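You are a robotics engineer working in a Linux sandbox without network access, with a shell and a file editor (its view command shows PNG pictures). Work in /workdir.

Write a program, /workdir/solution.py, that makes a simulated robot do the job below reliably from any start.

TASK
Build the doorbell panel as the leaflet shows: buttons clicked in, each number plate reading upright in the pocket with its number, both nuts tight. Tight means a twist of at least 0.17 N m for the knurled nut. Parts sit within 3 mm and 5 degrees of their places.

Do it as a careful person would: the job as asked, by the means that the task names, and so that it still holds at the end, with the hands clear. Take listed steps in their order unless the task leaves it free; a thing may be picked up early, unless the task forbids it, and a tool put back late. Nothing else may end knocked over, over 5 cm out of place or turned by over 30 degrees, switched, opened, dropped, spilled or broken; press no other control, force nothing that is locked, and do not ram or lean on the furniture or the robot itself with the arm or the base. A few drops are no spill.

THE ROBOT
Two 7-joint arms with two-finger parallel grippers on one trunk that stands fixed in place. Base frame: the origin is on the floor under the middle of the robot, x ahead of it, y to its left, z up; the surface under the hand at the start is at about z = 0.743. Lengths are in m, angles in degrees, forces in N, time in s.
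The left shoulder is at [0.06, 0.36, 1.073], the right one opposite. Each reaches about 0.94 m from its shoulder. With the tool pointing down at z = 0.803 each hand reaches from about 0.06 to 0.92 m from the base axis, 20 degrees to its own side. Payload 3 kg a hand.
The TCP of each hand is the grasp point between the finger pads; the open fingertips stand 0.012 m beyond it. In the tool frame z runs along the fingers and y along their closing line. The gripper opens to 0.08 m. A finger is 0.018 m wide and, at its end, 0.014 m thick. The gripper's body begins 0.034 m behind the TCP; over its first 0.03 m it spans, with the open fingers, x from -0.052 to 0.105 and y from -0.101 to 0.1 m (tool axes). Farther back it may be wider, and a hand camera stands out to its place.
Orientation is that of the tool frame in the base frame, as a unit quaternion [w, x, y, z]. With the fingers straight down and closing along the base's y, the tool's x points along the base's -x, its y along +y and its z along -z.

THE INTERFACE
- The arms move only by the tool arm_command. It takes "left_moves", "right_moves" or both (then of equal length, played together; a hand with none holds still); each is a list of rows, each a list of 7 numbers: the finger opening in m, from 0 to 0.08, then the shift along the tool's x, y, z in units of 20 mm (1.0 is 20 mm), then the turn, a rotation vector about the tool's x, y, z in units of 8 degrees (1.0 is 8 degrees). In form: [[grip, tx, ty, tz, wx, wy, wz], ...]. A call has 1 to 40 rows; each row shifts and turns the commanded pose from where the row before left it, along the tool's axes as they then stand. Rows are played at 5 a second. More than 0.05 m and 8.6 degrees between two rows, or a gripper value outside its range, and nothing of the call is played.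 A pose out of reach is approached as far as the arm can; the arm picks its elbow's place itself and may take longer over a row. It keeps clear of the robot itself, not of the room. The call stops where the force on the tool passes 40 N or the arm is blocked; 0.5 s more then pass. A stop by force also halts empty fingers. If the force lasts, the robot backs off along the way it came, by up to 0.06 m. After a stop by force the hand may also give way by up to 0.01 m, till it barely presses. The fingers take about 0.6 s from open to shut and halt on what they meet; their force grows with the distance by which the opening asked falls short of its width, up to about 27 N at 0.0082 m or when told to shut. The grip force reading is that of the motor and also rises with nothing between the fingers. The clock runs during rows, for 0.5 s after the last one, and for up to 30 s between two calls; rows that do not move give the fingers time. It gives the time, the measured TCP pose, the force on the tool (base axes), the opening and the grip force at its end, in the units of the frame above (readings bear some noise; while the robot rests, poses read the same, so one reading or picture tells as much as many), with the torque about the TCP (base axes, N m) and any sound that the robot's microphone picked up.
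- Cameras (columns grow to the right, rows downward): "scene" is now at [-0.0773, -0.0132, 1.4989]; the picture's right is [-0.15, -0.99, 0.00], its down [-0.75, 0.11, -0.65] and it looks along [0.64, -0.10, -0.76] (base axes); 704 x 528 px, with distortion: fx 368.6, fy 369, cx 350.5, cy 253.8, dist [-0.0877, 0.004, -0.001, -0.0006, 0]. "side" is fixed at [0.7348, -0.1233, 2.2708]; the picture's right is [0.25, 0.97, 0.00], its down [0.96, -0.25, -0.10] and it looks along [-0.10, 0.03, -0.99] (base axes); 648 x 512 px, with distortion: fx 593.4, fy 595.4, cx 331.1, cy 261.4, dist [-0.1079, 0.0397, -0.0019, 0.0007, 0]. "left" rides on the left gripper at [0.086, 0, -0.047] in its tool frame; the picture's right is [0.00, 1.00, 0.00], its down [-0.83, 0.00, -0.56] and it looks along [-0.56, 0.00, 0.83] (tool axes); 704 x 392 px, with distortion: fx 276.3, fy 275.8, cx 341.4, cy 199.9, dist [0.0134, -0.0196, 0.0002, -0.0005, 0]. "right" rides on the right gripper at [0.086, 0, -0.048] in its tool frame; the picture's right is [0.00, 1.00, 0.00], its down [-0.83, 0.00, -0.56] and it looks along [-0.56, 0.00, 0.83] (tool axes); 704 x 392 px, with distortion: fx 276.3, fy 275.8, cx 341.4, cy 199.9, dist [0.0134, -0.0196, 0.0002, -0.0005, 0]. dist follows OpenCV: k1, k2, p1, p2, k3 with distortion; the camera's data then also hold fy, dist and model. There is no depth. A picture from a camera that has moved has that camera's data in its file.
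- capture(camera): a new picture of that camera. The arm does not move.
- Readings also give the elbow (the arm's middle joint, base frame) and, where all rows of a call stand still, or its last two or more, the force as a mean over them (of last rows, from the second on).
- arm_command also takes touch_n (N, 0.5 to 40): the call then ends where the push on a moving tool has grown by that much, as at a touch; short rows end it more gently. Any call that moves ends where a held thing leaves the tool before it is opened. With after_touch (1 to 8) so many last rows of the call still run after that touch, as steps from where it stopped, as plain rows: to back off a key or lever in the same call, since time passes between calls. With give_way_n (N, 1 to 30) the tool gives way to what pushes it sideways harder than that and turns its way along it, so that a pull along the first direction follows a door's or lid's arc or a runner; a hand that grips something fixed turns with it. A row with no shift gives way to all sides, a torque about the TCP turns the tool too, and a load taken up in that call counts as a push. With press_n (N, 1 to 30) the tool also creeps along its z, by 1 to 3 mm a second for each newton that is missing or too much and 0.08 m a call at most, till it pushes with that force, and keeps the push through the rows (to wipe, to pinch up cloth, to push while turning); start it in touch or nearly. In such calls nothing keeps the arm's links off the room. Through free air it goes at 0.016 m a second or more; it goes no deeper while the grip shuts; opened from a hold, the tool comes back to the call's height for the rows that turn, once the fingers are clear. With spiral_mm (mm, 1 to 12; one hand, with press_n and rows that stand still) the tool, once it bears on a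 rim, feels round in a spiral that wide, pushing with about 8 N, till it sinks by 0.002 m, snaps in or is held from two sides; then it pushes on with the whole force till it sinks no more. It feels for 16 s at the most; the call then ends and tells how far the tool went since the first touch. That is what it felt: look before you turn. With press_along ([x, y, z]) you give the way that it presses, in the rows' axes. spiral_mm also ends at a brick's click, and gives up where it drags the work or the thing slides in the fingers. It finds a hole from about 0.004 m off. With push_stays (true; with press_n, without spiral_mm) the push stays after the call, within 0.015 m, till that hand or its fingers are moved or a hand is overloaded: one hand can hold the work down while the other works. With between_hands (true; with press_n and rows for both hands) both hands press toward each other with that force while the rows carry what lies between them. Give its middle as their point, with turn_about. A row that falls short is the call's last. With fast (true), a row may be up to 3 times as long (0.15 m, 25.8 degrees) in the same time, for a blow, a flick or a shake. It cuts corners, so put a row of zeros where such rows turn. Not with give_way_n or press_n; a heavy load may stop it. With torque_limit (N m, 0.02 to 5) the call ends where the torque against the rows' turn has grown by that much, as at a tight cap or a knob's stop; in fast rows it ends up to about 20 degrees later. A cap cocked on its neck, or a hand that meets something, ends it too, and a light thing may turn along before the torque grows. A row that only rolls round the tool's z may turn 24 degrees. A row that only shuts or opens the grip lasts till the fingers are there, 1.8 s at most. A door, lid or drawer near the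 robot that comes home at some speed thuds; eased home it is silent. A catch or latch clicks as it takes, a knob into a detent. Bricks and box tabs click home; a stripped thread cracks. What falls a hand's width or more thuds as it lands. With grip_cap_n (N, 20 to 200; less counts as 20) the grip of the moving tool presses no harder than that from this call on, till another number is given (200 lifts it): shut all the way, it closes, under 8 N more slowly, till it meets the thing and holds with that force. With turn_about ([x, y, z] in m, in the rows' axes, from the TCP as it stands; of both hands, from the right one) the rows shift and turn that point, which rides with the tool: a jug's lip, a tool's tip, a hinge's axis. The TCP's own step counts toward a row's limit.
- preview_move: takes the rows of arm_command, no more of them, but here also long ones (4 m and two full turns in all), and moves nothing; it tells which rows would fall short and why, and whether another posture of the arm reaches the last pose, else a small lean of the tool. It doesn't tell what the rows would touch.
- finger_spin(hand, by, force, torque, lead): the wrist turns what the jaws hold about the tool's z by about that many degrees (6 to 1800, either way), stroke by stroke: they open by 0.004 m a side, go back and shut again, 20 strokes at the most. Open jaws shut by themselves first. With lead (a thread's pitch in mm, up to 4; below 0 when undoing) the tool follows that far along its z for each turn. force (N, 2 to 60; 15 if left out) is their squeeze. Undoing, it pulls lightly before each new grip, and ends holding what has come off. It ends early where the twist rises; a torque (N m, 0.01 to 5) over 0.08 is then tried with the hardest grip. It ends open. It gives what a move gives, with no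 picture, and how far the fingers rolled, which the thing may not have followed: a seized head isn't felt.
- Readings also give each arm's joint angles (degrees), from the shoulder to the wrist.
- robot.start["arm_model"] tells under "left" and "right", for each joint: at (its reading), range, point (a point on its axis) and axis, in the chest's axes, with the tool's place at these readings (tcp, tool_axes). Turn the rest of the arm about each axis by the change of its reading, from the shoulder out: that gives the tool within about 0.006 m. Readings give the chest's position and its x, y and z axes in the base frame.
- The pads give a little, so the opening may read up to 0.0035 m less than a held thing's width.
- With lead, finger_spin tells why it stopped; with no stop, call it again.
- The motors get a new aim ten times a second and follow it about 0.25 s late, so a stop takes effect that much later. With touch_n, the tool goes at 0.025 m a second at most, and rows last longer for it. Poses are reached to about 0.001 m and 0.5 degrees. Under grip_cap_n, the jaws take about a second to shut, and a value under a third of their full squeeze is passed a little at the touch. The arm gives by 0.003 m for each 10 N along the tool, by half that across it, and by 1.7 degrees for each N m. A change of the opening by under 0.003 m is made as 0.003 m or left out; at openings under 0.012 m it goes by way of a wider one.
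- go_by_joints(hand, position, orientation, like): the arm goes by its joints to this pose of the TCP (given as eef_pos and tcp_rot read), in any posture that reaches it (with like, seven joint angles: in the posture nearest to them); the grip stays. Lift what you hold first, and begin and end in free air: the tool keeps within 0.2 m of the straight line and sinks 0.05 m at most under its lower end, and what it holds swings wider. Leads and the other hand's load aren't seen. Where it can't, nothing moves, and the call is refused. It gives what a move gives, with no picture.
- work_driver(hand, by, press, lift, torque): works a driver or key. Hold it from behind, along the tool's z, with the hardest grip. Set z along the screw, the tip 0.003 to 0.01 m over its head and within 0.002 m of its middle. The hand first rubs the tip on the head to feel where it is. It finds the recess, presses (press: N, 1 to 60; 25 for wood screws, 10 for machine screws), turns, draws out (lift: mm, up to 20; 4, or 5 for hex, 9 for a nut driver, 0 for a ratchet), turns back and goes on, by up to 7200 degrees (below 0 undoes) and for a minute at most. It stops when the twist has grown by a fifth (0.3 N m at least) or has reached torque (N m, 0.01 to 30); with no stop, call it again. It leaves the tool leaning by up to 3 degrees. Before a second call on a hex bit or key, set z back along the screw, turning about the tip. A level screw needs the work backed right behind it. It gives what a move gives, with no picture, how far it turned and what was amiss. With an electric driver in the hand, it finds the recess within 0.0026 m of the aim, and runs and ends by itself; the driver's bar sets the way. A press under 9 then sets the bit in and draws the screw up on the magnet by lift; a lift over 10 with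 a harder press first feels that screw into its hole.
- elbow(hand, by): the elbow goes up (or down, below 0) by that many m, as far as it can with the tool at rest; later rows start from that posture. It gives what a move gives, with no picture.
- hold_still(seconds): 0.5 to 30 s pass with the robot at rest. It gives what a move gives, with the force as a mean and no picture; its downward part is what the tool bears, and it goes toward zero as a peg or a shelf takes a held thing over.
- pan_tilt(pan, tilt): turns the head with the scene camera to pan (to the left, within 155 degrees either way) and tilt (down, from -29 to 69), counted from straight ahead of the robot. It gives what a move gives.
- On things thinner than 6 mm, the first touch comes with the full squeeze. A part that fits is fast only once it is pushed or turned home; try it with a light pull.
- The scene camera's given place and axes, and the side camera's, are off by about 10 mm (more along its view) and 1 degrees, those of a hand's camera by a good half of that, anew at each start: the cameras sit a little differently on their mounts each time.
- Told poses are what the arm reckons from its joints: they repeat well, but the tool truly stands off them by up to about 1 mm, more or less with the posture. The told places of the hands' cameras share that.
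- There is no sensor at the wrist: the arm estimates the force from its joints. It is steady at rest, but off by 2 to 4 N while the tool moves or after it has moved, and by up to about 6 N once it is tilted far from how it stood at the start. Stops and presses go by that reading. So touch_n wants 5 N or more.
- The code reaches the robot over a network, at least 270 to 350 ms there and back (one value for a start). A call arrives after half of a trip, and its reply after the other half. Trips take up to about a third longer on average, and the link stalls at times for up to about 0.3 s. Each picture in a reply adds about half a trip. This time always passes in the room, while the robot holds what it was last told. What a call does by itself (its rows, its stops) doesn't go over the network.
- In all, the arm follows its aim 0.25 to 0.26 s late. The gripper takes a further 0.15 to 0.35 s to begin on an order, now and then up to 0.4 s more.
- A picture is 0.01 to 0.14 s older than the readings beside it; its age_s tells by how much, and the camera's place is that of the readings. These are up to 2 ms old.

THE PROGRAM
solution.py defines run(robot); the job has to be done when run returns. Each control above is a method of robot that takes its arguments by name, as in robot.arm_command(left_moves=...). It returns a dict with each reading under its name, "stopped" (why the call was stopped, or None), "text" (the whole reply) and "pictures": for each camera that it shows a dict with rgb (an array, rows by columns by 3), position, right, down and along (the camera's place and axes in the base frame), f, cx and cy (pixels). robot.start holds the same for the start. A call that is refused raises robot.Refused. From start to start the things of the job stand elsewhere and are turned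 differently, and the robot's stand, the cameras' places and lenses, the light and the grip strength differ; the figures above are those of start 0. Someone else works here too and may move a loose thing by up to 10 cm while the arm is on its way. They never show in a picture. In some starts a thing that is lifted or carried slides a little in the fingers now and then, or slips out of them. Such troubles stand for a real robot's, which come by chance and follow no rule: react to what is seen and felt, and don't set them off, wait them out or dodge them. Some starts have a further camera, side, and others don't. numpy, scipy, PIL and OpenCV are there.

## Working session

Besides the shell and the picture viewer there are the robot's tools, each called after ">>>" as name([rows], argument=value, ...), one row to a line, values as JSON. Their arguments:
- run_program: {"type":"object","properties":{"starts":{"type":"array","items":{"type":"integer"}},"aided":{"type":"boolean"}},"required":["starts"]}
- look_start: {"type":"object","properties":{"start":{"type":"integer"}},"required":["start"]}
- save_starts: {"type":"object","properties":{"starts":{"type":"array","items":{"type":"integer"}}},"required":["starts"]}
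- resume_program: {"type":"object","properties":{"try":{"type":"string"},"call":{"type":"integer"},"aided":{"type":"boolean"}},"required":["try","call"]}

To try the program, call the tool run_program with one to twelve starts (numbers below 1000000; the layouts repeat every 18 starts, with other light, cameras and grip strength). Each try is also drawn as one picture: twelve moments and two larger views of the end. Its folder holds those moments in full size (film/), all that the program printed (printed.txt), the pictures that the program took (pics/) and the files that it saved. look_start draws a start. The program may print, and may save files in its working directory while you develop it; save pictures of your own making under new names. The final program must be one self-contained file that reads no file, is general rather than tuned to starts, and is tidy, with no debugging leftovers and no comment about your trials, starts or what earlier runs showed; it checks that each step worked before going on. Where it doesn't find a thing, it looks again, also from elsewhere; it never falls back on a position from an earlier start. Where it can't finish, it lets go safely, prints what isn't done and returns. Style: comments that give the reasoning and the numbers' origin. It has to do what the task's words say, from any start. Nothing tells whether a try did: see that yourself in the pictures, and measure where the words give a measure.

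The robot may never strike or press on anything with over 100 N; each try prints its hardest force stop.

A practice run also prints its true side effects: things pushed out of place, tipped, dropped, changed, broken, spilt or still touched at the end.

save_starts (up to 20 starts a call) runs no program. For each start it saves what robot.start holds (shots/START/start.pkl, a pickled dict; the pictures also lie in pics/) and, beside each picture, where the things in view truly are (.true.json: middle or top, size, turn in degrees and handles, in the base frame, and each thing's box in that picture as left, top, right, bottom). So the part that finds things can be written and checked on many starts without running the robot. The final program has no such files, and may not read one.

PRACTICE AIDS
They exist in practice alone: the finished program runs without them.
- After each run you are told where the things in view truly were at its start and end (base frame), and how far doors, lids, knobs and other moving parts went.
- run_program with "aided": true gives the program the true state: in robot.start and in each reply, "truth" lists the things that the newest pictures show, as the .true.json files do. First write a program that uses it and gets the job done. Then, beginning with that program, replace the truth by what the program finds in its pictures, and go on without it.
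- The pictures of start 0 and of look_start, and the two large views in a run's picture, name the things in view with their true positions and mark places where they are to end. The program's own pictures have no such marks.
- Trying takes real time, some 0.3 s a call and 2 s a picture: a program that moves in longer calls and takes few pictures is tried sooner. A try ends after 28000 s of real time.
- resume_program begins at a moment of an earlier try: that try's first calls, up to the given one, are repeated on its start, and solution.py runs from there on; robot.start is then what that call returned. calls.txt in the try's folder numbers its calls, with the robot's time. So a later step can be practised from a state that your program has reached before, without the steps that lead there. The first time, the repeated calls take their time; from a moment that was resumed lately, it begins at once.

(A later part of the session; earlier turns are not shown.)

>>> run_program(starts=[600,601,602,603,604,605,606,607,608,609,610,556], aided=true)

```text
start 600: the program ran to its end; ended at 1878 s after 752 calls; force stops 0; side effects: none; picture: runs/043_start600/film.png
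truly, at the start (base frame, m): round speaker middle [0.62, -0.293, 0.764], turned 92.0 degrees; number plate middle [0.53, -0.201, 0.764], turned -90.0 degrees; number plate middle [0.69, -0.253, 0.764], turned 83.0 degrees; number plate middle [0.737, -0.362, 0.764], turned -96.0 degrees; number plate middle [0.613, -0.223, 0.764], turned -79.0 degrees; number plate middle [0.815, -0.276, 0.764], turned 101.0 degrees; number plate middle [0.575, -0.474, 0.755], turned -2.0 degrees; number plate middle [0.544, -0.291, 0.764], turned -160.0 degrees; number plate middle [0.669, -0.386, 0.764], turned -114.0 degrees; face plate middle [0.555, 0.311, 0.768], turned -85.0 degrees; bell button middle [0.702, 0.387, 0.765], turned -22.0 degrees; bell button middle [0.661, 0.336, 0.765], turned -99.0 degrees; bell button middle [0.793, 0.414, 0.755], turned 95.0 degrees; bell button middle [0.688, 0.264, 0.765], turned -10.0 degrees; bell button middle [0.718, 0.445, 0.765], turned -86.0 degrees; bell button middle [0.742, 0.351, 0.765], turned -85.0 degrees
truly, at the end (base frame, m): round speaker middle [0.714, 0.103, 0.788], turned 71.0 degrees; number plate middle [0.739, 0.025, 0.788], turned -86.0 degrees; number plate middle [0.703, 0.022, 0.788], turned -86.0 degrees; number plate middle [0.667, 0.02, 0.788], turned -86.0 degrees; number plate middle [0.631, 0.017, 0.788], turned -86.0 degrees; number plate middle [0.746, -0.068, 0.788], turned -86.0 degrees; number plate middle [0.71, -0.071, 0.788], turned -86.0 degrees; number plate middle [0.674, -0.073, 0.788], turned -86.0 degrees; number plate middle [0.638, -0.076, 0.788], turned -86.0 degrees; face plate middle [0.686, 0.012, 0.798], turned -85.0 degrees; bell button middle [0.707, -0.032, 0.789],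 turned -51.0 degrees; bell button middle [0.628, 0.055, 0.789], turned -152.0 degrees; bell button middle [0.635, -0.038, 0.789], turned 149.0 degrees; bell button middle [0.735, 0.063, 0.789], turned -40.0 degrees; bell button middle [0.671, -0.035, 0.789], turned -137.0 degrees; bell button middle [0.743, -0.03, 0.789], turned -106.0 degrees
Trying again: the button slipped out of the fingers.
Trying again: the nut slipped out of the fingers.
real 3097 cpu 106 sim 1878 calls 752

start 601: the program ran to its end; ended at 1411 s after 568 calls; force stops 0; side effects: none; picture: runs/043_start601/film.png
truly, at the start (base frame, m): round speaker middle [0.468, -0.359, 0.763], turned 72.0 degrees; number plate middle [0.642, -0.36, 0.763], turned -102.0 degrees; number plate middle [0.591, -0.307, 0.763], turned 126.0 degrees; number plate middle [0.538, -0.282, 0.763], turned 103.0 degrees; number plate middle [0.696, -0.25, 0.763], turned 82.0 degrees; number plate middle [0.69, -0.364, 0.763], turned 90.0 degrees; number plate middle [0.708, -0.437, 0.763], turned 145.0 degrees; number plate middle [0.523, -0.471, 0.754], turned 69.0 degrees; number plate middle [0.444, -0.45, 0.759], turned 46.0 degrees; face plate middle [0.551, 0.283, 0.767], turned -93.0 degrees; bell button middle [0.767, 0.356, 0.765], turned -18.0 degrees; bell button middle [0.665, 0.329, 0.765], turned 46.0 degrees; bell button middle [0.698, 0.222, 0.765], turned -123.0 degrees; bell button middle [0.748, 0.23, 0.765], turned -134.0 degrees; bell button middle [0.74, 0.411, 0.765], turned -95.0 degrees; bell button middle [0.679, 0.365, 0.765], turned 0.0 degrees
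truly, at the end (base frame, m): round speaker middle [0.68, 0.057, 0.787], turned 88.0 degrees; number plate middle [0.693, -0.024, 0.787], turned -93.0 degrees; number plate middle [0.658, -0.022, 0.787], turned -93.0 degrees; number plate middle [0.622, -0.02, 0.787], turned -93.0 degrees; number plate middle [0.586, -0.019, 0.787], turned -93.0 degrees; number plate middle [0.689, -0.117, 0.787], turned -93.0 degrees; number plate middle [0.653, -0.115, 0.787], turned -93.0 degrees; number plate middle [0.618, -0.113, 0.787], turned -93.0 degrees; number plate middle [0.581, -0.112, 0.787], turned -93.0 degrees; face plate middle [0.64, -0.029, 0.797], turned -93.0 degrees; bell button middle [0.619, -0.075, 0.789], turned -45.0 degrees; bell button middle [0.588, 0.019, 0.789], turned -15.0 degrees; bell button middle [0.66, 0.016, 0.789], turned -72.0 degrees; bell button middle [0.624, 0.018, 0.789], turned -153.0 degrees; bell button middle [0.583, -0.073, 0.789], turned -133.0 degrees; bell button middle [0.655, -0.077, 0.789], turned -35.0 degrees
Trying again: the speaker has been moved.
Trying again: the speaker isn't seen where it was.
real 2496 cpu 62 sim 1411 calls 568

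start 602: the program ran to its end; ended at 2855 s after 1079 calls; force stops 0; side effects: none; picture: runs/043_start602/film.png
truly, at the start (base frame, m): round speaker middle [0.554, -0.151, 0.755], turned -3.0 degrees; number plate middle [0.492, -0.339, 0.755], turned -118.0 degrees; number plate middle [0.562, -0.222, 0.755], turned 146.0 degrees; number plate middle [0.75, -0.247, 0.755], turned 7.0 degrees; number plate middle [0.712, -0.352, 0.752], turned -128.0 degrees; number plate middle [0.762, -0.184, 0.755], turned 71.0 degrees; number plate middle [0.682, -0.169, 0.755], turned -74.0 degrees; number plate middle [0.629, -0.409, 0.746], turned 131.0 degrees; number plate middle [0.776, -0.331, 0.755], turned 72.0 degrees; face plate middle [0.545, 0.375, 0.759], turned -89.0 degrees; bell button middle [0.789, 0.412, 0.746], turned -88.0 degrees; bell button middle [0.695, 0.392, 0.756], turned 92.0 degrees; bell button middle [0.707, 0.326, 0.756], turned -16.0 degrees; bell button middle [0.673, 0.574, 0.747], turned 23.0 degrees; bell button middle [0.727, 0.474, 0.756], turned -24.0 degrees; bell button middle [0.693, 0.467, 0.756], turned -66.0 degrees
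truly, at the end (base frame, m): round speaker middle [0.692, 0.157, 0.779], turned 58.0 degrees; number plate middle [0.711, 0.078, 0.779], turned -89.0 degrees; number plate middle [0.675, 0.078, 0.779], turned -90.0 degrees; number plate middle [0.639, 0.077, 0.779], turned -90.0 degrees; number plate middle [0.603, 0.077, 0.779], turned -90.0 degrees; number plate middle [0.712, -0.016, 0.779], turned -90.0 degrees; number plate middle [0.676, -0.016, 0.779], turned -90.0 degrees; number plate middle [0.639, -0.016, 0.779], turned -90.0 degrees; number plate middle [0.603, -0.016, 0.779], turned -90.0 degrees; face plate middle [0.658, 0.069, 0.789], turned -90.0 degrees; bell button middle [0.675, 0.022, 0.78], turned -168.0 degrees; bell button middle [0.639, 0.115, 0.78], turned 53.0 degrees; bell button middle [0.711, 0.116, 0.78], turned -58.0 degrees; bell button middle [0.603, 0.022, 0.78], turned 166.0 degrees; bell button middle [0.639, 0.022, 0.78], turned -68.0 degrees; bell button middle [0.711, 0.023, 0.78], turned -111.0 degrees
Trying again: the speaker has been moved.
Trying again: the speaker isn't seen where it was.
Trying again: the button slipped out of the fingers.
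Trying again: the button has been moved.
Trying again: the button has been moved.
Trying again: the button doesn't go into its place.
Trying again: the button doesn't go into its place.
Trying again: the button doesn't go into its place.
Trying again: the button slipped out of the fingers.
Trying again: the button doesn't go into its place.
Trying again: the button doesn't go into its place.
Trying again: the button doesn't go into its place.
Trying again: the button doesn't go into its place.
Trying again: the plate 4 slipped out of the fingers.
real 4650 cpu 127 sim 2855 calls 1079

start 603: the program ran to its end; ended at 1832 s after 713 calls; force stops 1, the hardest at 40 N; side effects: none; picture: runs/043_start603/film.png
truly, at the start (base frame, m): round speaker middle [0.776, -0.231, 0.765], turned 58.0 degrees; number plate middle [0.774, -0.061, 0.765], turned 100.0 degrees; number plate middle [0.817, -0.018, 0.765], turned -84.0 degrees; number plate middle [0.616, -0.122, 0.765], turned -110.0 degrees; number plate middle [0.667, -0.065, 0.765], turned -78.0 degrees; number plate middle [0.685, -0.172, 0.765], turned 152.0 degrees; number plate middle [0.872, -0.073, 0.765], turned -80.0 degrees; number plate middle [0.678, -0.296, 0.756], turned -36.0 degrees; number plate middle [0.867, -0.003, 0.765], turned 115.0 degrees; face plate middle [0.594, 0.467, 0.769], turned -84.0 degrees; bell button middle [0.728, 0.53, 0.766], turned 85.0 degrees; bell button middle [0.713, 0.613, 0.766], turned 67.0 degrees; bell button middle [0.705, 0.458, 0.766], turned -51.0 degrees; bell button middle [0.718, 0.396, 0.766], turned -81.0 degrees; bell button middle [0.812, 0.544, 0.766], turned 154.0 degrees; bell button middle [0.693, 0.522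, 0.766], turned -174.0 degrees
truly, at the end (base frame, m): round speaker middle [0.758, 0.265, 0.789], turned 94.0 degrees; number plate middle [0.785, 0.187, 0.789], turned -84.0 degrees; number plate middle [0.749, 0.183, 0.789], turned -84.0 degrees; number plate middle [0.713, 0.179, 0.789], turned -84.0 degrees; number plate middle [0.677, 0.175, 0.789], turned -84.0 degrees; number plate middle [0.795, 0.094, 0.789], turned -84.0 degrees; number plate middle [0.758, 0.091, 0.789], turned -84.0 degrees; number plate middle [0.723, 0.086, 0.789], turned -84.0 degrees; number plate middle [0.687, 0.082, 0.789], turned -84.0 degrees; face plate middle [0.732, 0.173, 0.799], turned -84.0 degrees; bell button middle [0.79, 0.132, 0.79], turned 54.0 degrees; bell button middle [0.719, 0.124, 0.79], turned 23.0 degrees; bell button middle [0.745, 0.221, 0.79], turned -11.0 degrees; bell button middle [0.78, 0.225, 0.79], turned -118.0 degrees; bell button middle [0.755, 0.128, 0.79], turned 121.0 degrees; bell button middle [0.673, 0.213, 0.79], turned 159.0 degrees
Trying again: the speaker isn't seen where it was.
real 2985 cpu 98 sim 1831 calls 713

start 604: the program ran to its end; ended at 762 s after 256 calls; force stops 0; side effects: none; picture: runs/043_start604/film.png
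truly, at the start (base frame, m): round speaker middle [0.586, -0.277, 0.763], turned -157.0 degrees; number plate middle [0.784, -0.362, 0.763], turned 14.0 degrees; number plate middle [0.66, -0.217, 0.763], turned -80.0 degrees; number plate middle [0.732, -0.356, 0.763], turned 103.0 degrees; number plate middle [0.526, -0.33, 0.763], turned 9.0 degrees; number plate middle [0.534, -0.21, 0.763], turned -95.0 degrees; number plate middle [0.728, -0.219, 0.763], turned 22.0 degrees; number plate middle [0.613, -0.368, 0.763], turned 126.0 degrees; number plate middle [0.753, -0.444, 0.754], turned -53.0 degrees; face plate middle [0.528, 0.308, 0.767], turned -83.0 degrees; bell button middle [0.638, 0.452, 0.764], turned 179.0 degrees; bell button middle [0.639, 0.334, 0.764], turned 4.0 degrees; bell button middle [0.698, 0.492, 0.755], turned 150.0 degrees; bell button middle [0.783, 0.29, 0.754], turned -86.0 degrees; bell button middle [0.704, 0.357, 0.764], turned -104.0 degrees; bell button middle [0.729, 0.457, 0.764], turned -67.0 degrees
truly, at the end (base frame, m): round speaker middle [0.694, 0.107, 0.787], turned -136.0 degrees; number plate middle [0.784, -0.362, 0.763], turned 14.0 degrees; number plate middle [0.66, -0.217, 0.763], turned -80.0 degrees; number plate middle [0.732, -0.356, 0.763], turned 103.0 degrees; number plate middle [0.526, -0.33, 0.763], turned 9.0 degrees; number plate middle [0.534, -0.21, 0.763], turned -95.0 degrees; number plate middle [0.728, -0.219, 0.763], turned 22.0 degrees; number plate middle [0.613, -0.368, 0.763], turned 126.0 degrees; number plate middle [0.753, -0.444, 0.754], turned -53.0 degrees; face plate middle [0.528, 0.308, 0.767], turned -83.0 degrees; bell button middle [0.638, 0.452, 0.764], turned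 179.0 degrees; bell button middle [0.639, 0.334, 0.764], turned 4.0 degrees; bell button middle [0.698, 0.492, 0.755], turned 150.0 degrees; bell button middle [0.783, 0.29, 0.754], turned -86.0 degrees; bell button middle [0.704, 0.357, 0.764], turned -104.0 degrees; bell button middle [0.729, 0.457, 0.764], turned -67.0 degrees
Trying again: there is no way to grasp the button.
Trying again: there is no way to grasp the button.
Trying again: there is no way to grasp the face plate.
Trying again: there is no way to grasp the face plate.
Trying again: there is no way to grasp the button.
Trying again: there is no way to grasp the button.
Trying again: there is no way to grasp the button.
Trying again: there is no way to grasp the button.
Trying again: there is no way to grasp the button.
Trying again: there is no way to grasp the button.
Trying again: there is no way to grasp the face plate.
Trying again: there is no way to grasp the face plate.
Stopped: the button isn't seen where it was. Not fitted: button, button, button, button, button, button, button, button, plate 1, plate 2, plate 3, plate 4, plate 5, plate 6, plate 7, plate 8, face plate, nut, nut.
real 1070 cpu 183 sim 761 calls 256

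start 605: the program ran to its end; ended at 1556 s after 623 calls; force stops 0; side effects: none; picture: runs/043_start605/film.png
truly, at the start (base frame, m): round speaker middle [0.417, -0.288, 0.766], turned -87.0 degrees; number plate middle [0.475, -0.521, 0.757], turned -95.0 degrees; number plate middle [0.525, -0.288, 0.766], turned -93.0 degrees; number plate middle [0.655, -0.391, 0.766], turned -29.0 degrees; number plate middle [0.446, -0.437, 0.766], turned 125.0 degrees; number plate middle [0.414, -0.524, 0.757], turned 45.0 degrees; number plate middle [0.607, -0.308, 0.766], turned 124.0 degrees; number plate middle [0.579, -0.395, 0.766], turned -85.0 degrees; number plate middle [0.586, -0.472, 0.766], turned -163.0 degrees; face plate middle [0.511, 0.254, 0.77], turned -96.0 degrees; bell button middle [0.619, 0.276, 0.767], turned -127.0 degrees; bell button middle [0.657, 0.356, 0.767], turned 119.0 degrees; bell button middle [0.727, 0.157, 0.767], turned 151.0 degrees; bell button middle [0.675, 0.224, 0.767], turned 2.0 degrees; bell button middle [0.725, 0.36, 0.767], turned -74.0 degrees; bell button middle [0.669, 0.269, 0.767], turned 147.0 degrees
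truly, at the end (base frame, m): round speaker middle [0.628, 0.021, 0.79], turned -62.0 degrees; number plate middle [0.637, -0.061, 0.79], turned -96.0 degrees; number plate middle [0.602, -0.057, 0.79], turned -96.0 degrees; number plate middle [0.566, -0.053, 0.79], turned -96.0 degrees; number plate middle [0.53, -0.05, 0.79], turned -96.0 degrees; number plate middle [0.628, -0.153, 0.79], turned -96.0 degrees; number plate middle [0.593, -0.15, 0.79], turned -96.0 degrees; number plate middle [0.557, -0.146, 0.79], turned -96.0 degrees; number plate middle [0.52, -0.143, 0.79], turned -96.0 degrees; face plate middle [0.584, -0.063, 0.8], turned -96.0 degrees; bell button middle [0.57, -0.015, 0.792], turned -159.0 degrees; bell button middle [0.596, -0.112, 0.792], turned 81.0 degrees; bell button middle [0.641, -0.023, 0.792], turned 124.0 degrees; bell button middle [0.606, -0.019, 0.792], turned 58.0 degrees; bell button middle [0.56, -0.108, 0.792], turned -113.0 degrees; bell button middle [0.534, -0.012, 0.792], turned 119.0 degrees
Trying again: the button slipped out of the fingers.
Trying again: the plate 3 slipped out of the fingers.
Trying again: the right arm finds no clear way.
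real 2636 cpu 70 sim 1556 calls 623

start 606: the program ran to its end; ended at 1429 s after 583 calls; force stops 1, the hardest at 40 N; side effects: none; picture: runs/043_start606/film.png
truly, at the start (base frame, m): round speaker middle [0.396, -0.16, 0.751], turned 60.0 degrees; number plate middle [0.552, -0.428, 0.742], turned -142.0 degrees; number plate middle [0.619, -0.363, 0.751], turned -76.0 degrees; number plate middle [0.68, -0.256, 0.751], turned 76.0 degrees; number plate middle [0.601, -0.269, 0.751], turned -148.0 degrees; number plate middle [0.557, -0.16, 0.751], turned -175.0 degrees; number plate middle [0.711, -0.172, 0.751], turned -120.0 degrees; number plate middle [0.444, -0.355, 0.751], turned -150.0 degrees; number plate middle [0.49, -0.239, 0.751], turned -165.0 degrees; face plate middle [0.499, 0.342, 0.755], turned -92.0 degrees; bell button middle [0.732, 0.477, 0.753], turned -113.0 degrees; bell button middle [0.655, 0.364, 0.753], turned -126.0 degrees; bell button middle [0.666, 0.315, 0.753], turned -61.0 degrees; bell button middle [0.711, 0.246, 0.753], turned 96.0 degrees; bell button middle [0.692, 0.419, 0.753], turned -92.0 degrees; bell button middle [0.649, 0.414, 0.753], turned 163.0 degrees
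truly, at the end (base frame, m): round speaker middle [0.633, 0.119, 0.775], turned 67.0 degrees; number plate middle [0.649, 0.038, 0.775], turned -92.0 degrees; number plate middle [0.613, 0.039, 0.775], turned -91.0 degrees; number plate middle [0.577, 0.04, 0.775], turned -92.0 degrees; number plate middle [0.542, 0.041, 0.775], turned -92.0 degrees; number plate middle [0.647, -0.054, 0.775], turned -91.0 degrees; number plate middle [0.611, -0.054, 0.775], turned -92.0 degrees; number plate middle [0.575, -0.052, 0.775], turned -92.0 degrees; number plate middle [0.539, -0.052, 0.775], turned -91.0 degrees; face plate middle [0.595, 0.032, 0.785], turned -91.0 degrees; bell button middle [0.576, -0.015, 0.777], turned -156.0 degrees; bell button middle [0.578, 0.078, 0.777], turned -151.0 degrees; bell button middle [0.614, 0.077, 0.777], turned -14.0 degrees; bell button middle [0.65, 0.076, 0.777], turned 54.0 degrees; bell button middle [0.612, -0.016, 0.777], turned -127.0 degrees; bell button middle [0.542, 0.079, 0.777], turned 119.0 degrees
Trying again: the speaker has been moved.
Trying again: the speaker isn't seen where it was.
real 2518 cpu 56 sim 1429 calls 583

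start 607: the program ran to its end; ended at 1829 s after 712 calls; force stops 0; side effects: none; picture: runs/043_start607/film.png
truly, at the start (base frame, m): round speaker middle [0.265, -0.582, 0.749], turned 74.0 degrees; number plate middle [0.248, -0.892, 0.744], turned 162.0 degrees; number plate middle [0.316, -0.687, 0.749], turned 144.0 degrees; number plate middle [0.422, -0.827, 0.749], turned 84.0 degrees; number plate middle [0.19, -0.657, 0.749], turned 64.0 degrees; number plate middle [0.355, -0.756, 0.749], turned 104.0 degrees; number plate middle [0.174, -0.809, 0.747], turned 7.0 degrees; number plate middle [0.254, -0.738, 0.749], turned 108.0 degrees; number plate middle [0.301, -0.927, 0.747], turned -97.0 degrees; face plate middle [0.645, -0.254, 0.753], turned -133.0 degrees; bell button middle [0.787, -0.273, 0.751], turned -64.0 degrees; bell button middle [0.837, -0.217, 0.74], turned -43.0 degrees; bell button middle [0.783, -0.429, 0.751], turned 154.0 degrees; bell button middle [0.734, -0.377, 0.751], turned 20.0 degrees; bell button middle [0.837, -0.382, 0.751], turned -171.0 degrees; bell button middle [0.787, -0.322, 0.751], turned 131.0 degrees
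truly, at the end (base frame, m): round speaker middle [0.598, -0.511, 0.773], turned 158.0 degrees; number plate middle [0.556, -0.581, 0.773], turned -133.0 degrees; number plate middle [0.53, -0.557, 0.773], turned -133.0 degrees; number plate middle [0.504, -0.532, 0.773], turned -133.0 degrees; number plate middle [0.478, -0.507, 0.773], turned -132.0 degrees; number plate middle [0.493, -0.649, 0.773], turned -133.0 degrees; number plate middle [0.467, -0.625, 0.773], turned -133.0 degrees; number plate middle [0.44, -0.6, 0.773], turned -133.0 degrees; number plate middle [0.414, -0.576, 0.773], turned -133.0 degrees; face plate middle [0.513, -0.55, 0.783], turned -133.0 degrees; bell button middle [0.492, -0.597, 0.775], turned -102.0 degrees; bell button middle [0.44, -0.548, 0.775], turned 33.0 degrees; bell button middle [0.503, -0.48, 0.775], turned 173.0 degrees; bell button middle [0.53, -0.505, 0.775], turned 9.0 degrees; bell button middle [0.466, -0.572, 0.775], turned -171.0 degrees; bell button middle [0.519, -0.622, 0.775], turned 98.0 degrees
Trying again: the speaker slipped out of the fingers.
Trying again: the speaker isn't seen where it was.
Trying again: the button slipped out of the fingers.
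Trying again: the plate 1 slipped out of the fingers.
real 3027 cpu 133 sim 1829 calls 712

start 608: the program ran to its end; ended at 1771 s after 721 calls; force stops 0; side effects: none; picture: runs/043_start608/film.png
truly, at the start (base frame, m): round speaker middle [0.464, -0.102, 0.764], turned -83.0 degrees; number plate middle [0.676, -0.156, 0.764], turned 147.0 degrees; number plate middle [0.665, -0.039, 0.764], turned 144.0 degrees; number plate middle [0.683, -0.311, 0.755], turned -121.0 degrees; number plate middle [0.53, -0.133, 0.764], turned 177.0 degrees; number plate middle [0.746, -0.23, 0.764], turned 108.0 degrees; number plate middle [0.575, -0.268, 0.764], turned 62.0 degrees; number plate middle [0.601, -0.065, 0.764], turned -57.0 degrees; number plate middle [0.75, -0.141, 0.764], turned 173.0 degrees; face plate middle [0.455, 0.438, 0.768], turned -83.0 degrees; bell button middle [0.597, 0.563, 0.766], turned 85.0 degrees; bell button middle [0.645, 0.487, 0.766], turned -175.0 degrees; bell button middle [0.802, 0.483, 0.757], turned -71.0 degrees; bell button middle [0.615, 0.446, 0.766], turned -177.0 degrees; bell button middle [0.569, 0.615, 0.756], turned 9.0 degrees; bell button middle [0.576, 0.521, 0.766], turned 18.0 degrees
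truly, at the end (base frame, m): round speaker middle [0.62, 0.237, 0.788], turned -79.0 degrees; number plate middle [0.647, 0.16, 0.788], turned -83.0 degrees; number plate middle [0.612, 0.155, 0.788], turned -83.0 degrees; number plate middle [0.576, 0.151, 0.788], turned -83.0 degrees; number plate middle [0.541, 0.147, 0.788], turned -83.0 degrees; number plate middle [0.659, 0.067, 0.788], turned -83.0 degrees; number plate middle [0.623, 0.063, 0.788], turned -83.0 degrees; number plate middle [0.588, 0.059, 0.788], turned -83.0 degrees; number plate middle [0.552, 0.055, 0.788], turned -83.0 degrees; face plate middle [0.595, 0.145, 0.798], turned -83.0 degrees; bell button middle [0.654, 0.105, 0.79], turned 34.0 degrees; bell button middle [0.572, 0.189, 0.79], turned 153.0 degrees; bell button middle [0.619, 0.101, 0.79], turned 129.0 degrees; bell button middle [0.607, 0.193, 0.79], turned -137.0 degrees; bell button middle [0.583, 0.097, 0.79], turned -48.0 degrees; bell button middle [0.536, 0.185, 0.79], turned -30.0 degrees
real 2935 cpu 92 sim 1771 calls 721

start 609: the program ran to its end; ended at 1943 s after 781 calls; force stops 1, the hardest at 43 N; side effects: none; picture: runs/043_start609/film.png
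truly, at the start (base frame, m): round speaker middle [0.774, -0.234, 0.748], turned -137.0 degrees; number plate middle [0.689, -0.367, 0.739], turned -152.0 degrees; number plate middle [0.676, -0.127, 0.748], turned 93.0 degrees; number plate middle [0.822, -0.375, 0.739], turned -9.0 degrees; number plate middle [0.756, -0.107, 0.748], turned -120.0 degrees; number plate middle [0.605, -0.286, 0.748], turned -68.0 degrees; number plate middle [0.855, -0.242, 0.748], turned -39.0 degrees; number plate middle [0.607, -0.215, 0.748], turned -112.0 degrees; number plate middle [0.815, -0.147, 0.748], turned -112.0 degrees; face plate middle [0.63, 0.396, 0.752], turned -90.0 degrees; bell button middle [0.813, 0.41, 0.75], turned 52.0 degrees; bell button middle [0.782, 0.45, 0.75], turned 47.0 degrees; bell button middle [0.81, 0.361, 0.75], turned 134.0 degrees; bell button middle [0.741, 0.303, 0.75], turned 160.0 degrees; bell button middle [0.855, 0.446, 0.75], turned -66.0 degrees; bell button middle [0.742, 0.519, 0.75], turned 65.0 degrees
truly, at the end (base frame, m): round speaker middle [0.774, 0.176, 0.772], turned -80.0 degrees; number plate middle [0.792, 0.097, 0.772], turned -90.0 degrees; number plate middle [0.756, 0.096, 0.772], turned -90.0 degrees; number plate middle [0.719, 0.096, 0.772], turned -90.0 degrees; number plate middle [0.684, 0.096, 0.772], turned -90.0 degrees; number plate middle [0.792, 0.004, 0.772], turned -90.0 degrees; number plate middle [0.756, 0.004, 0.772], turned -90.0 degrees; number plate middle [0.72, 0.003, 0.772], turned -90.0 degrees; number plate middle [0.684, 0.003, 0.772], turned -90.0 degrees; face plate middle [0.739, 0.089, 0.782], turned -90.0 degrees; bell button middle [0.683, 0.134, 0.774], turned 38.0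 degrees; bell button middle [0.756, 0.041, 0.774], turned 12.0 degrees; bell button middle [0.719, 0.134, 0.774], turned 125.0 degrees; bell button middle [0.791, 0.134, 0.774], turned -158.0 degrees; bell button middle [0.72, 0.041, 0.774], turned -68.0 degrees; bell button middle [0.684, 0.041, 0.774], turned 29.0 degrees
Trying again: the speaker has been moved.
Trying again: the speaker isn't seen where it was.
Trying again: the speaker slipped out of the fingers.
Trying again: the nut slipped out of the fingers.
Trying again: the nut has been moved.
real 3213 cpu 154 sim 1943 calls 781

start 610: the program ran to its end; ended at 1901 s after 761 calls; force stops 1, the hardest at 43 N; side effects: none; picture: runs/043_start610/film.png
truly, at the start (base frame, m): round speaker middle [0.531, -0.142, 0.764], turned -85.0 degrees; number plate middle [0.772, -0.308, 0.762], turned -99.0 degrees; number plate middle [0.647, -0.103, 0.764], turned 103.0 degrees; number plate middle [0.598, -0.298, 0.764], turned 24.0 degrees; number plate middle [0.601, -0.193, 0.764], turned 83.0 degrees; number plate middle [0.677, -0.178, 0.764], turned 125.0 degrees; number plate middle [0.73, -0.244, 0.764], turned 90.0 degrees; number plate middle [0.68, -0.315, 0.762], turned -129.0 degrees; number plate middle [0.8, -0.124, 0.764], turned -23.0 degrees; face plate middle [0.541, 0.398, 0.768], turned -85.0 degrees; bell button middle [0.648, 0.544, 0.765], turned 76.0 degrees; bell button middle [0.762, 0.487, 0.765], turned 39.0 degrees; bell button middle [0.717, 0.615, 0.756], turned 46.0 degrees; bell button middle [0.754, 0.58, 0.755], turned 2.0 degrees; bell button middle [0.706, 0.479, 0.765], turned 20.0 degrees; bell button middle [0.637, 0.472, 0.765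], turned -101.0 degrees
truly, at the end (base frame, m): round speaker middle [0.701, 0.192, 0.788], turned -88.0 degrees; number plate middle [0.726, 0.113, 0.788], turned -85.0 degrees; number plate middle [0.69, 0.11, 0.788], turned -85.0 degrees; number plate middle [0.654, 0.107, 0.788], turned -85.0 degrees; number plate middle [0.618, 0.104, 0.788], turned -85.0 degrees; number plate middle [0.734, 0.021, 0.788], turned -85.0 degrees; number plate middle [0.698, 0.018, 0.788], turned -85.0 degrees; number plate middle [0.662, 0.014, 0.788], turned -85.0 degrees; number plate middle [0.626, 0.012, 0.788], turned -85.0 degrees; face plate middle [0.673, 0.101, 0.798], turned -85.0 degrees; bell button middle [0.73, 0.058, 0.789], turned 40.0 degrees; bell button middle [0.615, 0.142, 0.789], turned -3.0 degrees; bell button middle [0.623, 0.049, 0.789], turned -54.0 degrees; bell button middle [0.659, 0.052, 0.789], turned -155.0 degrees; bell button middle [0.651, 0.145, 0.789], turned -14.0 degrees; bell button middle [0.722, 0.151, 0.789], turned -156.0 degrees
real 3156 cpu 134 sim 1900 calls 761

start 556: the program ran to its end; ended at 2170 s after 902 calls; force stops 1, the hardest at 47 N; side effects: none; picture: runs/043_start556/film.png
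truly, at the start (base frame, m): round speaker middle [0.531, -0.142, 0.761], turned -85.0 degrees; number plate middle [0.772, -0.308, 0.76], turned -99.0 degrees; number plate middle [0.647, -0.103, 0.761], turned 103.0 degrees; number plate middle [0.598, -0.298, 0.761], turned 24.0 degrees; number plate middle [0.601, -0.193, 0.761], turned 83.0 degrees; number plate middle [0.677, -0.178, 0.761], turned 125.0 degrees; number plate middle [0.73, -0.245, 0.761], turned 90.0 degrees; number plate middle [0.68, -0.316, 0.76], turned -129.0 degrees; number plate middle [0.8, -0.124, 0.761], turned -23.0 degrees; face plate middle [0.541, 0.398, 0.765], turned -85.0 degrees; bell button middle [0.648, 0.544, 0.763], turned 76.0 degrees; bell button middle [0.762, 0.487, 0.763], turned 39.0 degrees; bell button middle [0.717, 0.614, 0.754], turned 46.0 degrees; bell button middle [0.755, 0.58, 0.752], turned 2.0 degrees; bell button middle [0.707, 0.479, 0.763], turned 20.0 degrees; bell button middle [0.637, 0.472, 0.763], turned -101.0 degrees
truly, at the end (base frame, m): round speaker middle [0.7, 0.191, 0.785], turned -87.0 degrees; number plate middle [0.726, 0.113, 0.785], turned -85.0 degrees; number plate middle [0.69, 0.111, 0.785], turned -85.0 degrees; number plate middle [0.654, 0.106, 0.785], turned -85.0 degrees; number plate middle [0.618, 0.103, 0.785], turned -85.0 degrees; number plate middle [0.734, 0.021, 0.785], turned -85.0 degrees; number plate middle [0.698, 0.017, 0.785], turned -85.0 degrees; number plate middle [0.662, 0.014, 0.785], turned -85.0 degrees; number plate middle [0.626, 0.011, 0.785], turned -85.0 degrees; face plate middle [0.673, 0.1, 0.795], turned -85.0 degrees; bell button middle [0.73, 0.058, 0.787], turned 26.0 degrees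; bell button middle [0.614, 0.141, 0.787], turned 12.0 degrees; bell button middle [0.623, 0.049, 0.787], turned -54.0 degrees; bell button middle [0.659, 0.052, 0.787], turned 160.0 degrees; bell button middle [0.65, 0.145, 0.787], turned -19.0 degrees; bell button middle [0.722, 0.151, 0.787], turned -158.0 degrees
Trying again: the button has been moved.
Trying again: the button isn't seen where it was.
Trying again: the button slipped out of the fingers.
Trying again: the button doesn't sit in its place.
real 3495 cpu 146 sim 2170 calls 902
```

```bash
cd /workdir && grep -v "arm_command\|go_by_joints" runs/043_start604/trace.txt | cut -c1-230 | head -120
```

```text
[0 0s] panel 0.7086150050163269
[27 49s] calibrated right 12 [  1.076   22.6733   2.5681  -0.3795  -0.5272  11.3473   3.1163   0.0141   0.6525 -16.3286  -0.4937  -0.6703]
[31 56s] leaflet [0.0839 0.2054 0.9964 0.0851]
[71 135s] calibrated left 0 [ 0. -0.  0. -0. -0. -0.  0.  0.  0. -0. -0.  0.]
[96 176s]   find face plate [-307. -105.  -17.] tilt 0 q 0.95 need 1 free True
[96 176s]   find plate 1 [388.  72. -22.] tilt 0 q 0.85 need 1 free True
[96 176s]   find plate 2 [230. -35. -22.] tilt 0 q 0.85 need 1 free True
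[96 176s]   find plate 3 [376.  21. -22.] tilt 0 q 0.89 need 1 free True
[96 176s]   find plate 4 [ 326. -181.  -22.] tilt 0 q 0.79 need 1 free True
[96 176s]   find plate 5 [ 208. -159.  -22.] tilt 0 q 0.85 need 1 free True
[96 176s]   find plate 6 [240.  33. -22.] tilt 0 q 0.85 need 1 free True
[96 176s]   find plate 7 [374. -99. -22.] tilt 0 q 0.81 need 1 free True
[96 176s]   find plate 8 [466.  32. -31.] tilt 0 q 0.70 need 1 free True
[96 176s]   find speaker [ 281. -115.  -22.] tilt 0 q 0.82 need 1 free True
[96 176s]   find button [-296.   71.  -21.] tilt 0 q 0.87 need 8 free True
[96 176s]   find button [-321.    8.  -21.] tilt 0 q 0.86 need 7 free True
[96 176s]   find button [-335.   75.  -21.] tilt 0 q 0.83 need 6 free True
[96 176s]   find button [-438.   21.  -21.] tilt 0 q 0.77 need 5 free True
[96 176s]   find button [-206.  145.  -31.] tilt 90 q 0.76 need 4 free True
[96 176s]   find button [-433.  113.  -21.] tilt 0 q 0.75 need 3 free True
[96 176s]   find button [-259.  147.  -31.] tilt 90 q 0.74 need 2 free True
[96 176s]   find button [-471.   86.  -30.] tilt 0 q 0.68 need 1 free True
[96 176s]   find button [-53. -23.   6.] tilt 136 q -0.42 need 0 free True
[96 176s]   find button [-56. -61.  12.] tilt 140 q -0.57 need 0 free True
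[96 176s]   find button [53. 53.  3.] tilt 141 q -0.59 need 0 free False
[96 176s]   find nut [335.  71. -22.] tilt 0 q 0.86 need 2 free True
[96 176s]   find nut [317.  31. -22.] tilt 0 q 0.86 need 1 free True
[96 176s] === STEP 0 speaker
[100 191s] inspect speaker 2 [ 281.1 -115.1  -22.2] tilt 0 q 0.87 [(1.53, 0), (0.47, 90), (0.46, 90), (1.5, 2)]
[100 191s] PLAN speaker right ('direct', 9, 0, np.float64(0.06))
[102 194s] last look edge 0.89 colour 0.80
[103 197s] at grasp [ 0.3505 -0.6952  0.316 ] 8
[108 210s] inserted speaker short 0.4 [0.0627 0.0967]
[113 219s] top 6 [0.1049 0.6273 0.609 ] None
[114 221s] === STEP 1 button
[118 232s] inspect button 2 [-206.5  144.7  -31. ] tilt 90 q 0.79 [(1.28, 90), (1.28, 90), (0.79, 180), (1.25, 92)]
[120 239s] inspect button 3 [-206.2  144.5  -30.9] tilt 90 q 0.78 [(1.27, 90), (1.27, 90), (0.95, 180), (0.79, 90), (1.04, 90), (1.23, 92)]
[125 251s] inspect button 4 [-206.2  144.4  -30.9] tilt 90 q 0.76 [(1.23, 90), (1.23, 90), (0.91, 180), (1.02, 90), (0.66, 90), (1.19, 92)]
[125 251s] PLAN button right None
[129 268s] inspect button 2 [-259.4  146.9  -31. ] tilt 90 q 0.78 [(1.26, 90), (1.27, 90), (0.82, 180), (1.2, 91)]
[131 275s] inspect button 3 [-259.5  146.9  -31.1] tilt 90 q 0.78 [(1.25, 90), (1.25, 90), (0.95, 180), (0.82, 90), (0.65, 90), (1.18, 93)]
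[133 282s] inspect button 4 [-259.5  146.8  -31.1] tilt 90 q 0.75 [(1.21, 90), (1.21, 90), (0.9, 180), (0.69, 90), (0.98, 90), (1.14, 93)]
[133 282s] PLAN button right None
[133 282s] TROUBLE there is no way to grasp the button
[137 294s] inspect button 2 [-206.4  144.3  -31. ] tilt 90 q 0.77 [(1.26, 90), (1.26, 90), (0.69, 180), (1.22, 91)]
[139 301s] inspect button 3 [-206.3  144.3  -30.9] tilt 90 q 0.78 [(1.27, 90), (1.26, 90), (0.83, 90), (0.82, 90), (0.76, 180), (1.21, 91)]
[141 309s] inspect button 4 [-206.2  144.2  -30.9] tilt 90 q 0.75 [(1.2, 90), (1.19, 90), (0.79, 180), (1.03, 90), (1.04, 90), (1.13, 92)]
[141 309s] PLAN button right None
[145 325s] inspect button 2 [-259.5  146.8  -31.1] tilt 90 q 0.77 [(1.25, 90), (1.25, 90), (0.74, 180), (1.17, 91)]
[147 332s] inspect button 3 [-259.4  146.8  -31. ] tilt 90 q 0.77 [(1.25, 90), (1.24, 90), (0.88, 180), (0.83, 90), (0.76, 0), (1.15, 92)]
[149 340s] inspect button 4 [-259.4  146.7  -30.9] tilt 90 q 0.70 [(1.11, 90), (1.12, 90), (0.94, 90), (0.82, 180), (0.71, 90), (1.04, 92)]
[149 340s] PLAN button right None
[149 340s] TROUBLE there is no way to grasp the button
[153 358s] inspect button 2 [-320.8    8.7  -20.8] tilt 0 q 0.86 [(1.46, 0), (1.21, 180), (1.15, 90), (1.41, 2)]
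[153 358s] PLAN button right None
[157 369s] inspect face plate 2 [-307.3 -105.1  -17.3] tilt 0 q 0.93 [(1.73, 0), (1.16, 0), (1.04, 0), (1.66, 0)]
[157 369s] PLAN face plate right None
[157 369s] TROUBLE there is no way to grasp the face plate
[161 385s] inspect button 2 [-320.9    8.3  -20.7] tilt 0 q 0.87 [(1.48, 0), (1.26, 180), (0.85, 90), (1.44, 1)]
[161 385s] PLAN button right None
[165 399s] inspect face plate 2 [-307.2 -105.2  -17.2] tilt 0 q 0.91 [(1.63, 0), (1.08, 0), (0.93, 0), (1.56, 0)]
[165 399s] PLAN face plate right None
[165 399s] TROUBLE there is no way to grasp the face plate
[169 412s] inspect button 2 [-297.1   71.6  -20.7] tilt 0 q 0.86 [(1.45, 0), (1.27, 180), (0.99, 90), (1.41, 2)]
[169 412s] PLAN button right None
[174 432s] inspect button 2 [-335.6   75.1  -20.4] tilt 0 q 0.87 [(1.47, 0), (1.25, 180), (0.93, 90), (1.41, 2)]
[174 432s] PLAN button right None
[174 432s] TROUBLE there is no way to grasp the button
[178 454s] inspect button 2 [-296.6   71.7  -20.6] tilt 0 q 0.88 [(1.48, 0), (1.22, 180), (1.02, 90), (1.42, 1)]
[178 454s] PLAN button right None
[182 475s] inspect button 2 [-335.5   75.3  -20.2] tilt 0 q 0.86 [(1.43, 0), (1.22, 180), (0.91, 90), (1.4, 2)]
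[182 475s] PLAN button right None
[182 475s] TROUBLE there is no way to grasp the button
[186 492s] inspect button 2 [-259.6  147.   -31.1] tilt 90 q 0.76 [(1.22, 90), (1.22, 90), (0.82, 180), (1.19, 85)]
[188 499s] inspect button 3 [-259.6  147.   -31.1] tilt 90 q 0.76 [(1.23, 90), (1.23, 90), (0.91, 180), (0.79, 90), (0.69, 90), (1.18, 85)]
[190 507s] inspect button 4 [-259.6  146.9  -31.1] tilt 90 q 0.72 [(1.17, 90), (1.17, 90), (0.89, 180), (0.67, 90), (1.01, 90), (1.12, 92)]
[190 507s] PLAN button right None
[194 522s] inspect button 2 [-206.2  144.2  -31. ] tilt 90 q 0.80 [(1.29, 90), (1.29, 90), (0.91, 180), (1.23, 85)]
[196 529s] inspect button 3 [-206.2  144.4  -31. ] tilt 90 q 0.81 [(1.3, 90), (1.29, 90), (1.01, 180), (0.83, 0), (0.83, 90), (1.24, 92)]
[198 537s] inspect button 4 [-206.2  144.3  -31. ] tilt 90 q 0.78 [(1.25, 90), (1.26, 90), (0.92, 180), (0.8, 90), (0.76, 0), (1.18, 92)]
[198 537s] PLAN button right None
[198 537s] TROUBLE there is no way to grasp the button
[202 552s] inspect button 2 [-259.7  146.8  -31. ] tilt 90 q 0.73 [(1.18, 90), (1.19, 90), (0.7, 180), (1.13, 91)]
[204 559s] inspect button 3 [-259.6  146.9  -30.9] tilt 90 q 0.75 [(1.21, 90), (1.21, 90), (0.8, 180), (1.01, 90), (0.82, 90), (1.15, 92)]
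[209 570s] inspect button 4 [-259.5  146.8  -30.9] tilt 90 q 0.69 [(1.11, 90), (1.11, 90), (0.77, 180), (0.74, 90), (0.67, 0), (1.03, 90)]
[209 570s] PLAN button right None
[213 582s] inspect button 2 [-206.4  144.1  -31. ] tilt 90 q 0.78 [(1.26, 90), (1.26, 90), (0.78, 180), (1.17, 91)]
[217 591s] inspect button 3 [-206.4  144.3  -31. ] tilt 90 q 0.78 [(1.27, 90), (1.27, 90), (1.03, 90), (0.71, 180), (0.78, 90), (1.19, 92)]
[219 599s] inspect button 4 [-206.3  144.2  -31. ] tilt 90 q 0.73 [(1.18, 90), (1.18, 90), (0.99, 90), (0.79, 180), (0.79, 90), (1.13, 92)]
[219 599s] PLAN button right None
[219 599s] TROUBLE there is no way to grasp the button
[223 620s] inspect button 2 [-335.5   75.2  -20.2] tilt 0 q 0.87 [(1.45, 0), (1.24, 180), (0.82, 90), (1.41, 2)]
[223 620s] PLAN button right None
[227 640s] inspect button 2 [-296.6   71.6  -20.6] tilt 0 q 0.86 [(1.46, 0), (1.19, 180), (1.03, 90), (1.4, 2)]
[227 640s] PLAN button right None
[227 640s] TROUBLE there is no way to grasp the button
[231 659s] inspect button 2 [-335.9   75.5  -20.4] tilt 0 q 0.85 [(1.44, 0), (1.24, 180), (0.89, 90), (1.41, 2)]
[231 659s] PLAN button right None
[235 681s] inspect button 2 [-296.8   71.3  -20.6] tilt 0 q 0.87 [(1.46, 0), (1.24, 180), (0.89, 90), (1.43, 2)]
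[235 681s] PLAN button right None
[235 681s] TROUBLE there is no way to grasp the button
[239 701s] inspect button 2 [-438.8   21.5  -20.5] tilt 0 q 0.79 [(1.32, 0), (1.21, 180), (1.01, 90), (1.28, 3)]
[239 701s] PLAN button right None
[243 714s] inspect face plate 2 [-307.2 -105.4  -17.3] tilt 0 q 0.88 [(1.43, 0), (0.91, 0), (0.89, 0), (1.37, 0)]
[243 714s] PLAN face plate right None
[243 714s] TROUBLE there is no way to grasp the face plate
[247 732s] inspect button 2 [-437.9   21.4  -20.4] tilt 0 q 0.78 [(1.3, 0), (1.18, 180), (0.92, 90), (1.3, 2)]
[247 732s] PLAN button right None
[251 745s] inspect face plate 2 [-307.1 -105.1  -17.3] tilt 0 q 0.93 [(1.77, 0), (1.19, 0), (1.09, 0), (1.71, 0)]
[251 745s] PLAN face plate right None
[251 745s] TROUBLE there is no way to grasp the face plate
[251 745s] TROUBLE the button isn't seen where it was
```

```bash
cd /workdir && python3 dev/report.py 043 | cut -c1-330; cat /tmp/d6.py
```

```text
043_start556 snaps 8  |2 !button has been moved@200 !button isn't seen where it was@205 |5 !button slipped out of fingers@282 |7 slip-0.5 F40@399 !button doesn't sit in its place@404 P(0.1,0.3,-0.0) |9 P(0.1,0.4,0.0) |17 P(0.1,1.4,0.2) slip-0.5 |18 spin1170 spin1117 TW+14 ST+30 |19 spin1070 spin1060 TW-80 ST+88 spin148 TW+6 ST+1
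043_start600 snaps 8  |4 !button slipped out of fingers@236 slip-0.5 |7 slip-0.5 |9 P(0.3,0.5,-0.1) slip2.5 |17 P(0.4,0.8,-0.1) slip0.0 |18 spin1060 spin1050 TW+52 ST+100 |19 !nut slipped out of fingers@676 spin1070 spin1070 TW+15 ST+31
043_start601 snaps 8  |0 !speaker has been moved@89 !speaker isn't seen where it was@94 |9 P(0.3,0.2,-0.0) |11 slip-0.5 |17 P(-0.0,0.4,0.1) slip0.0 |18 spin1070 spin1060 TW+44 ST+59 |19 spin1080 spin1080 TW+16 ST+40
043_start602 snaps 9  |0 !speaker has been moved@86 !speaker isn't seen where it was@91 |7 !button slipped out of fingers@327 !button has been moved@342 !button has been moved@348 slip0.0 sp1.5>16.5 sp3.5>16.4 sp1.5>16.3 sp3.5>16.1 !button doesn't go into its place@369 P(-0.0,0.5,0.0) slip-1.0 sp1.5>16.3 sp3.5>15.8 sp1.5>15.8 sp
043_start603 snaps 8  |0 !speaker isn't seen where it was@99 |9 P(0.0,0.3,0.0) |11 F40@381 |16 slip0.0 |17 P(0.2,1.1,-0.0) slip0.5 |18 spin1170 spin1117 TW+15 ST+30 |19 spin1150 spin1025 TW+22 ST+36
043_start604 snaps 0  |1 !there is no way to grasp button@133 !there is no way to grasp button@149 !there is no way to grasp face plate@157 !there is no way to grasp face plate@165 !there is no way to grasp button@174 !there is no way to grasp button@182 !there is no way to grasp button@198 !there is no way to grasp button@219 !
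043_start605 snaps 8  |1 !button slipped out of fingers@111 |9 P(0.4,-0.1,0.0) |11 !plate 3 slipped out of fingers@347 |12 slip2.5 |13 NOWAY here 0.022 there 0.004@397 NOWAY here 0.069 there 0.004@398 !right arm finds no clear way@398 |14 slip0.0 |17 P(0.1,0.3,-0.0) slip0.0 |18 spin1070 spin1070 TW+20 ST+75 |19 spin1080 spin1080
043_start606 snaps 8  |0 !speaker has been moved@87 !speaker isn't seen where it was@92 |5 slip1.0 |9 P(0.2,0.2,0.0) |17 P(0.1,0.3,0.0) slip0.0 slip2.5 F40@477 |18 spin1170 spin1170 TW+13 ST+37 |19 spin1080 spin1080 TW+1 ST+25
043_start607 snaps 8  |-1 NOWAY here 0.018 there 0.016@65 |0 !speaker slipped out of fingers@106 !speaker isn't seen where it was@117 |5 !button slipped out of fingers@245 |9 P(-0.0,0.1,0.0) !plate 1 slipped out of fingers@391 |17 P(0.1,0.4,-0.0) slip-0.5 |18 spin1090 spin1090 spin405 TW+32 ST+47 |19 spin1090 spin1090 TW+26 ST+4
043_start608 snaps 8  |9 P(-0.1,0.2,-0.0) |11 slip1.0 |17 P(-0.1,0.5,0.1) slip0.5 slip2.0 |18 spin1180 spin966 TW+9 ST+32 |19 spin1070 spin1070 TW+20 ST+67
043_start609 snaps 8  |0 !speaker has been moved@86 !speaker isn't seen where it was@94 !speaker slipped out of fingers@113 |5 F40@241 |9 P(0.3,0.6,0.0) |10 slip0.5 |17 P(0.4,1.6,-0.0) slip-0.5 |18 !nut slipped out of fingers@592 !nut has been moved@627 spin1160 spin1160 TW+30 ST+38 |19 spin1060 spin1060 TW+41 ST+80
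043_start610 snaps 8  |1 F40@133 |9 P(0.5,0.5,-0.0) |11 slip-0.5 |17 P(0.1,1.5,0.0) slip0.0 |18 spin1170 spin1170 TW+25 ST+33 |19 slip0.5 spin1160 spin1023 TW+8 ST+16
import glob,re,numpy as np
rows=[]
for f in sorted(glob.glob('/workdir/runs/0[34][0-9]_*/trace.txt')):
    L=open(f).read().splitlines(); step=0; k=0
    for i,l in enumerate(L):
        m=re.search(r'=== STEP (\d+)',l)
        if m: step=int(m[1]); k=0
        if 'finger_spin' in l and 'spun' in L[i+1]:
            z=lambda s: float(re.search(r'\} \[([^\]]*)\]',s)[1].split(',')[2])*1000
            end=float(L[i+1].split('[')[-1].strip(']').split()[2]); rolled=float(re.search(r"rolled': '([\d.]+)",l)[1])
            sink=z(L[i-1])-z(l); rows.append((step,k,'left' in l,end+sink,end,rolled,sink-rolled/360)); k+=1
R=np.array(rows,float)
for step in (18,19):
  for k in range(3):
    for left in (0,1):
      r=R[(R[:,0]==step)&(R[:,1]==k)&(R[:,2]==left)]
      if len(r): print(step,k,'left' if left else 'right',len(r),'start %.1f..%.1f end %.1f/%.1f/%.1f rolled %.0f extra sink mean %.2f sd %.2f range %.1f..%.1f'%(r[:,3].min(),r[:,3].max(),r[:,4].min(),np.median(r[:,4]),r[:,4].max(),r[:,5].mean(),r[:,6].mean(),r[:,6].std(),r[:,6].min(),r[:,6].max()))
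print(np.sort(R[R[:,0]==19][:,4])[:20].round(1))
```

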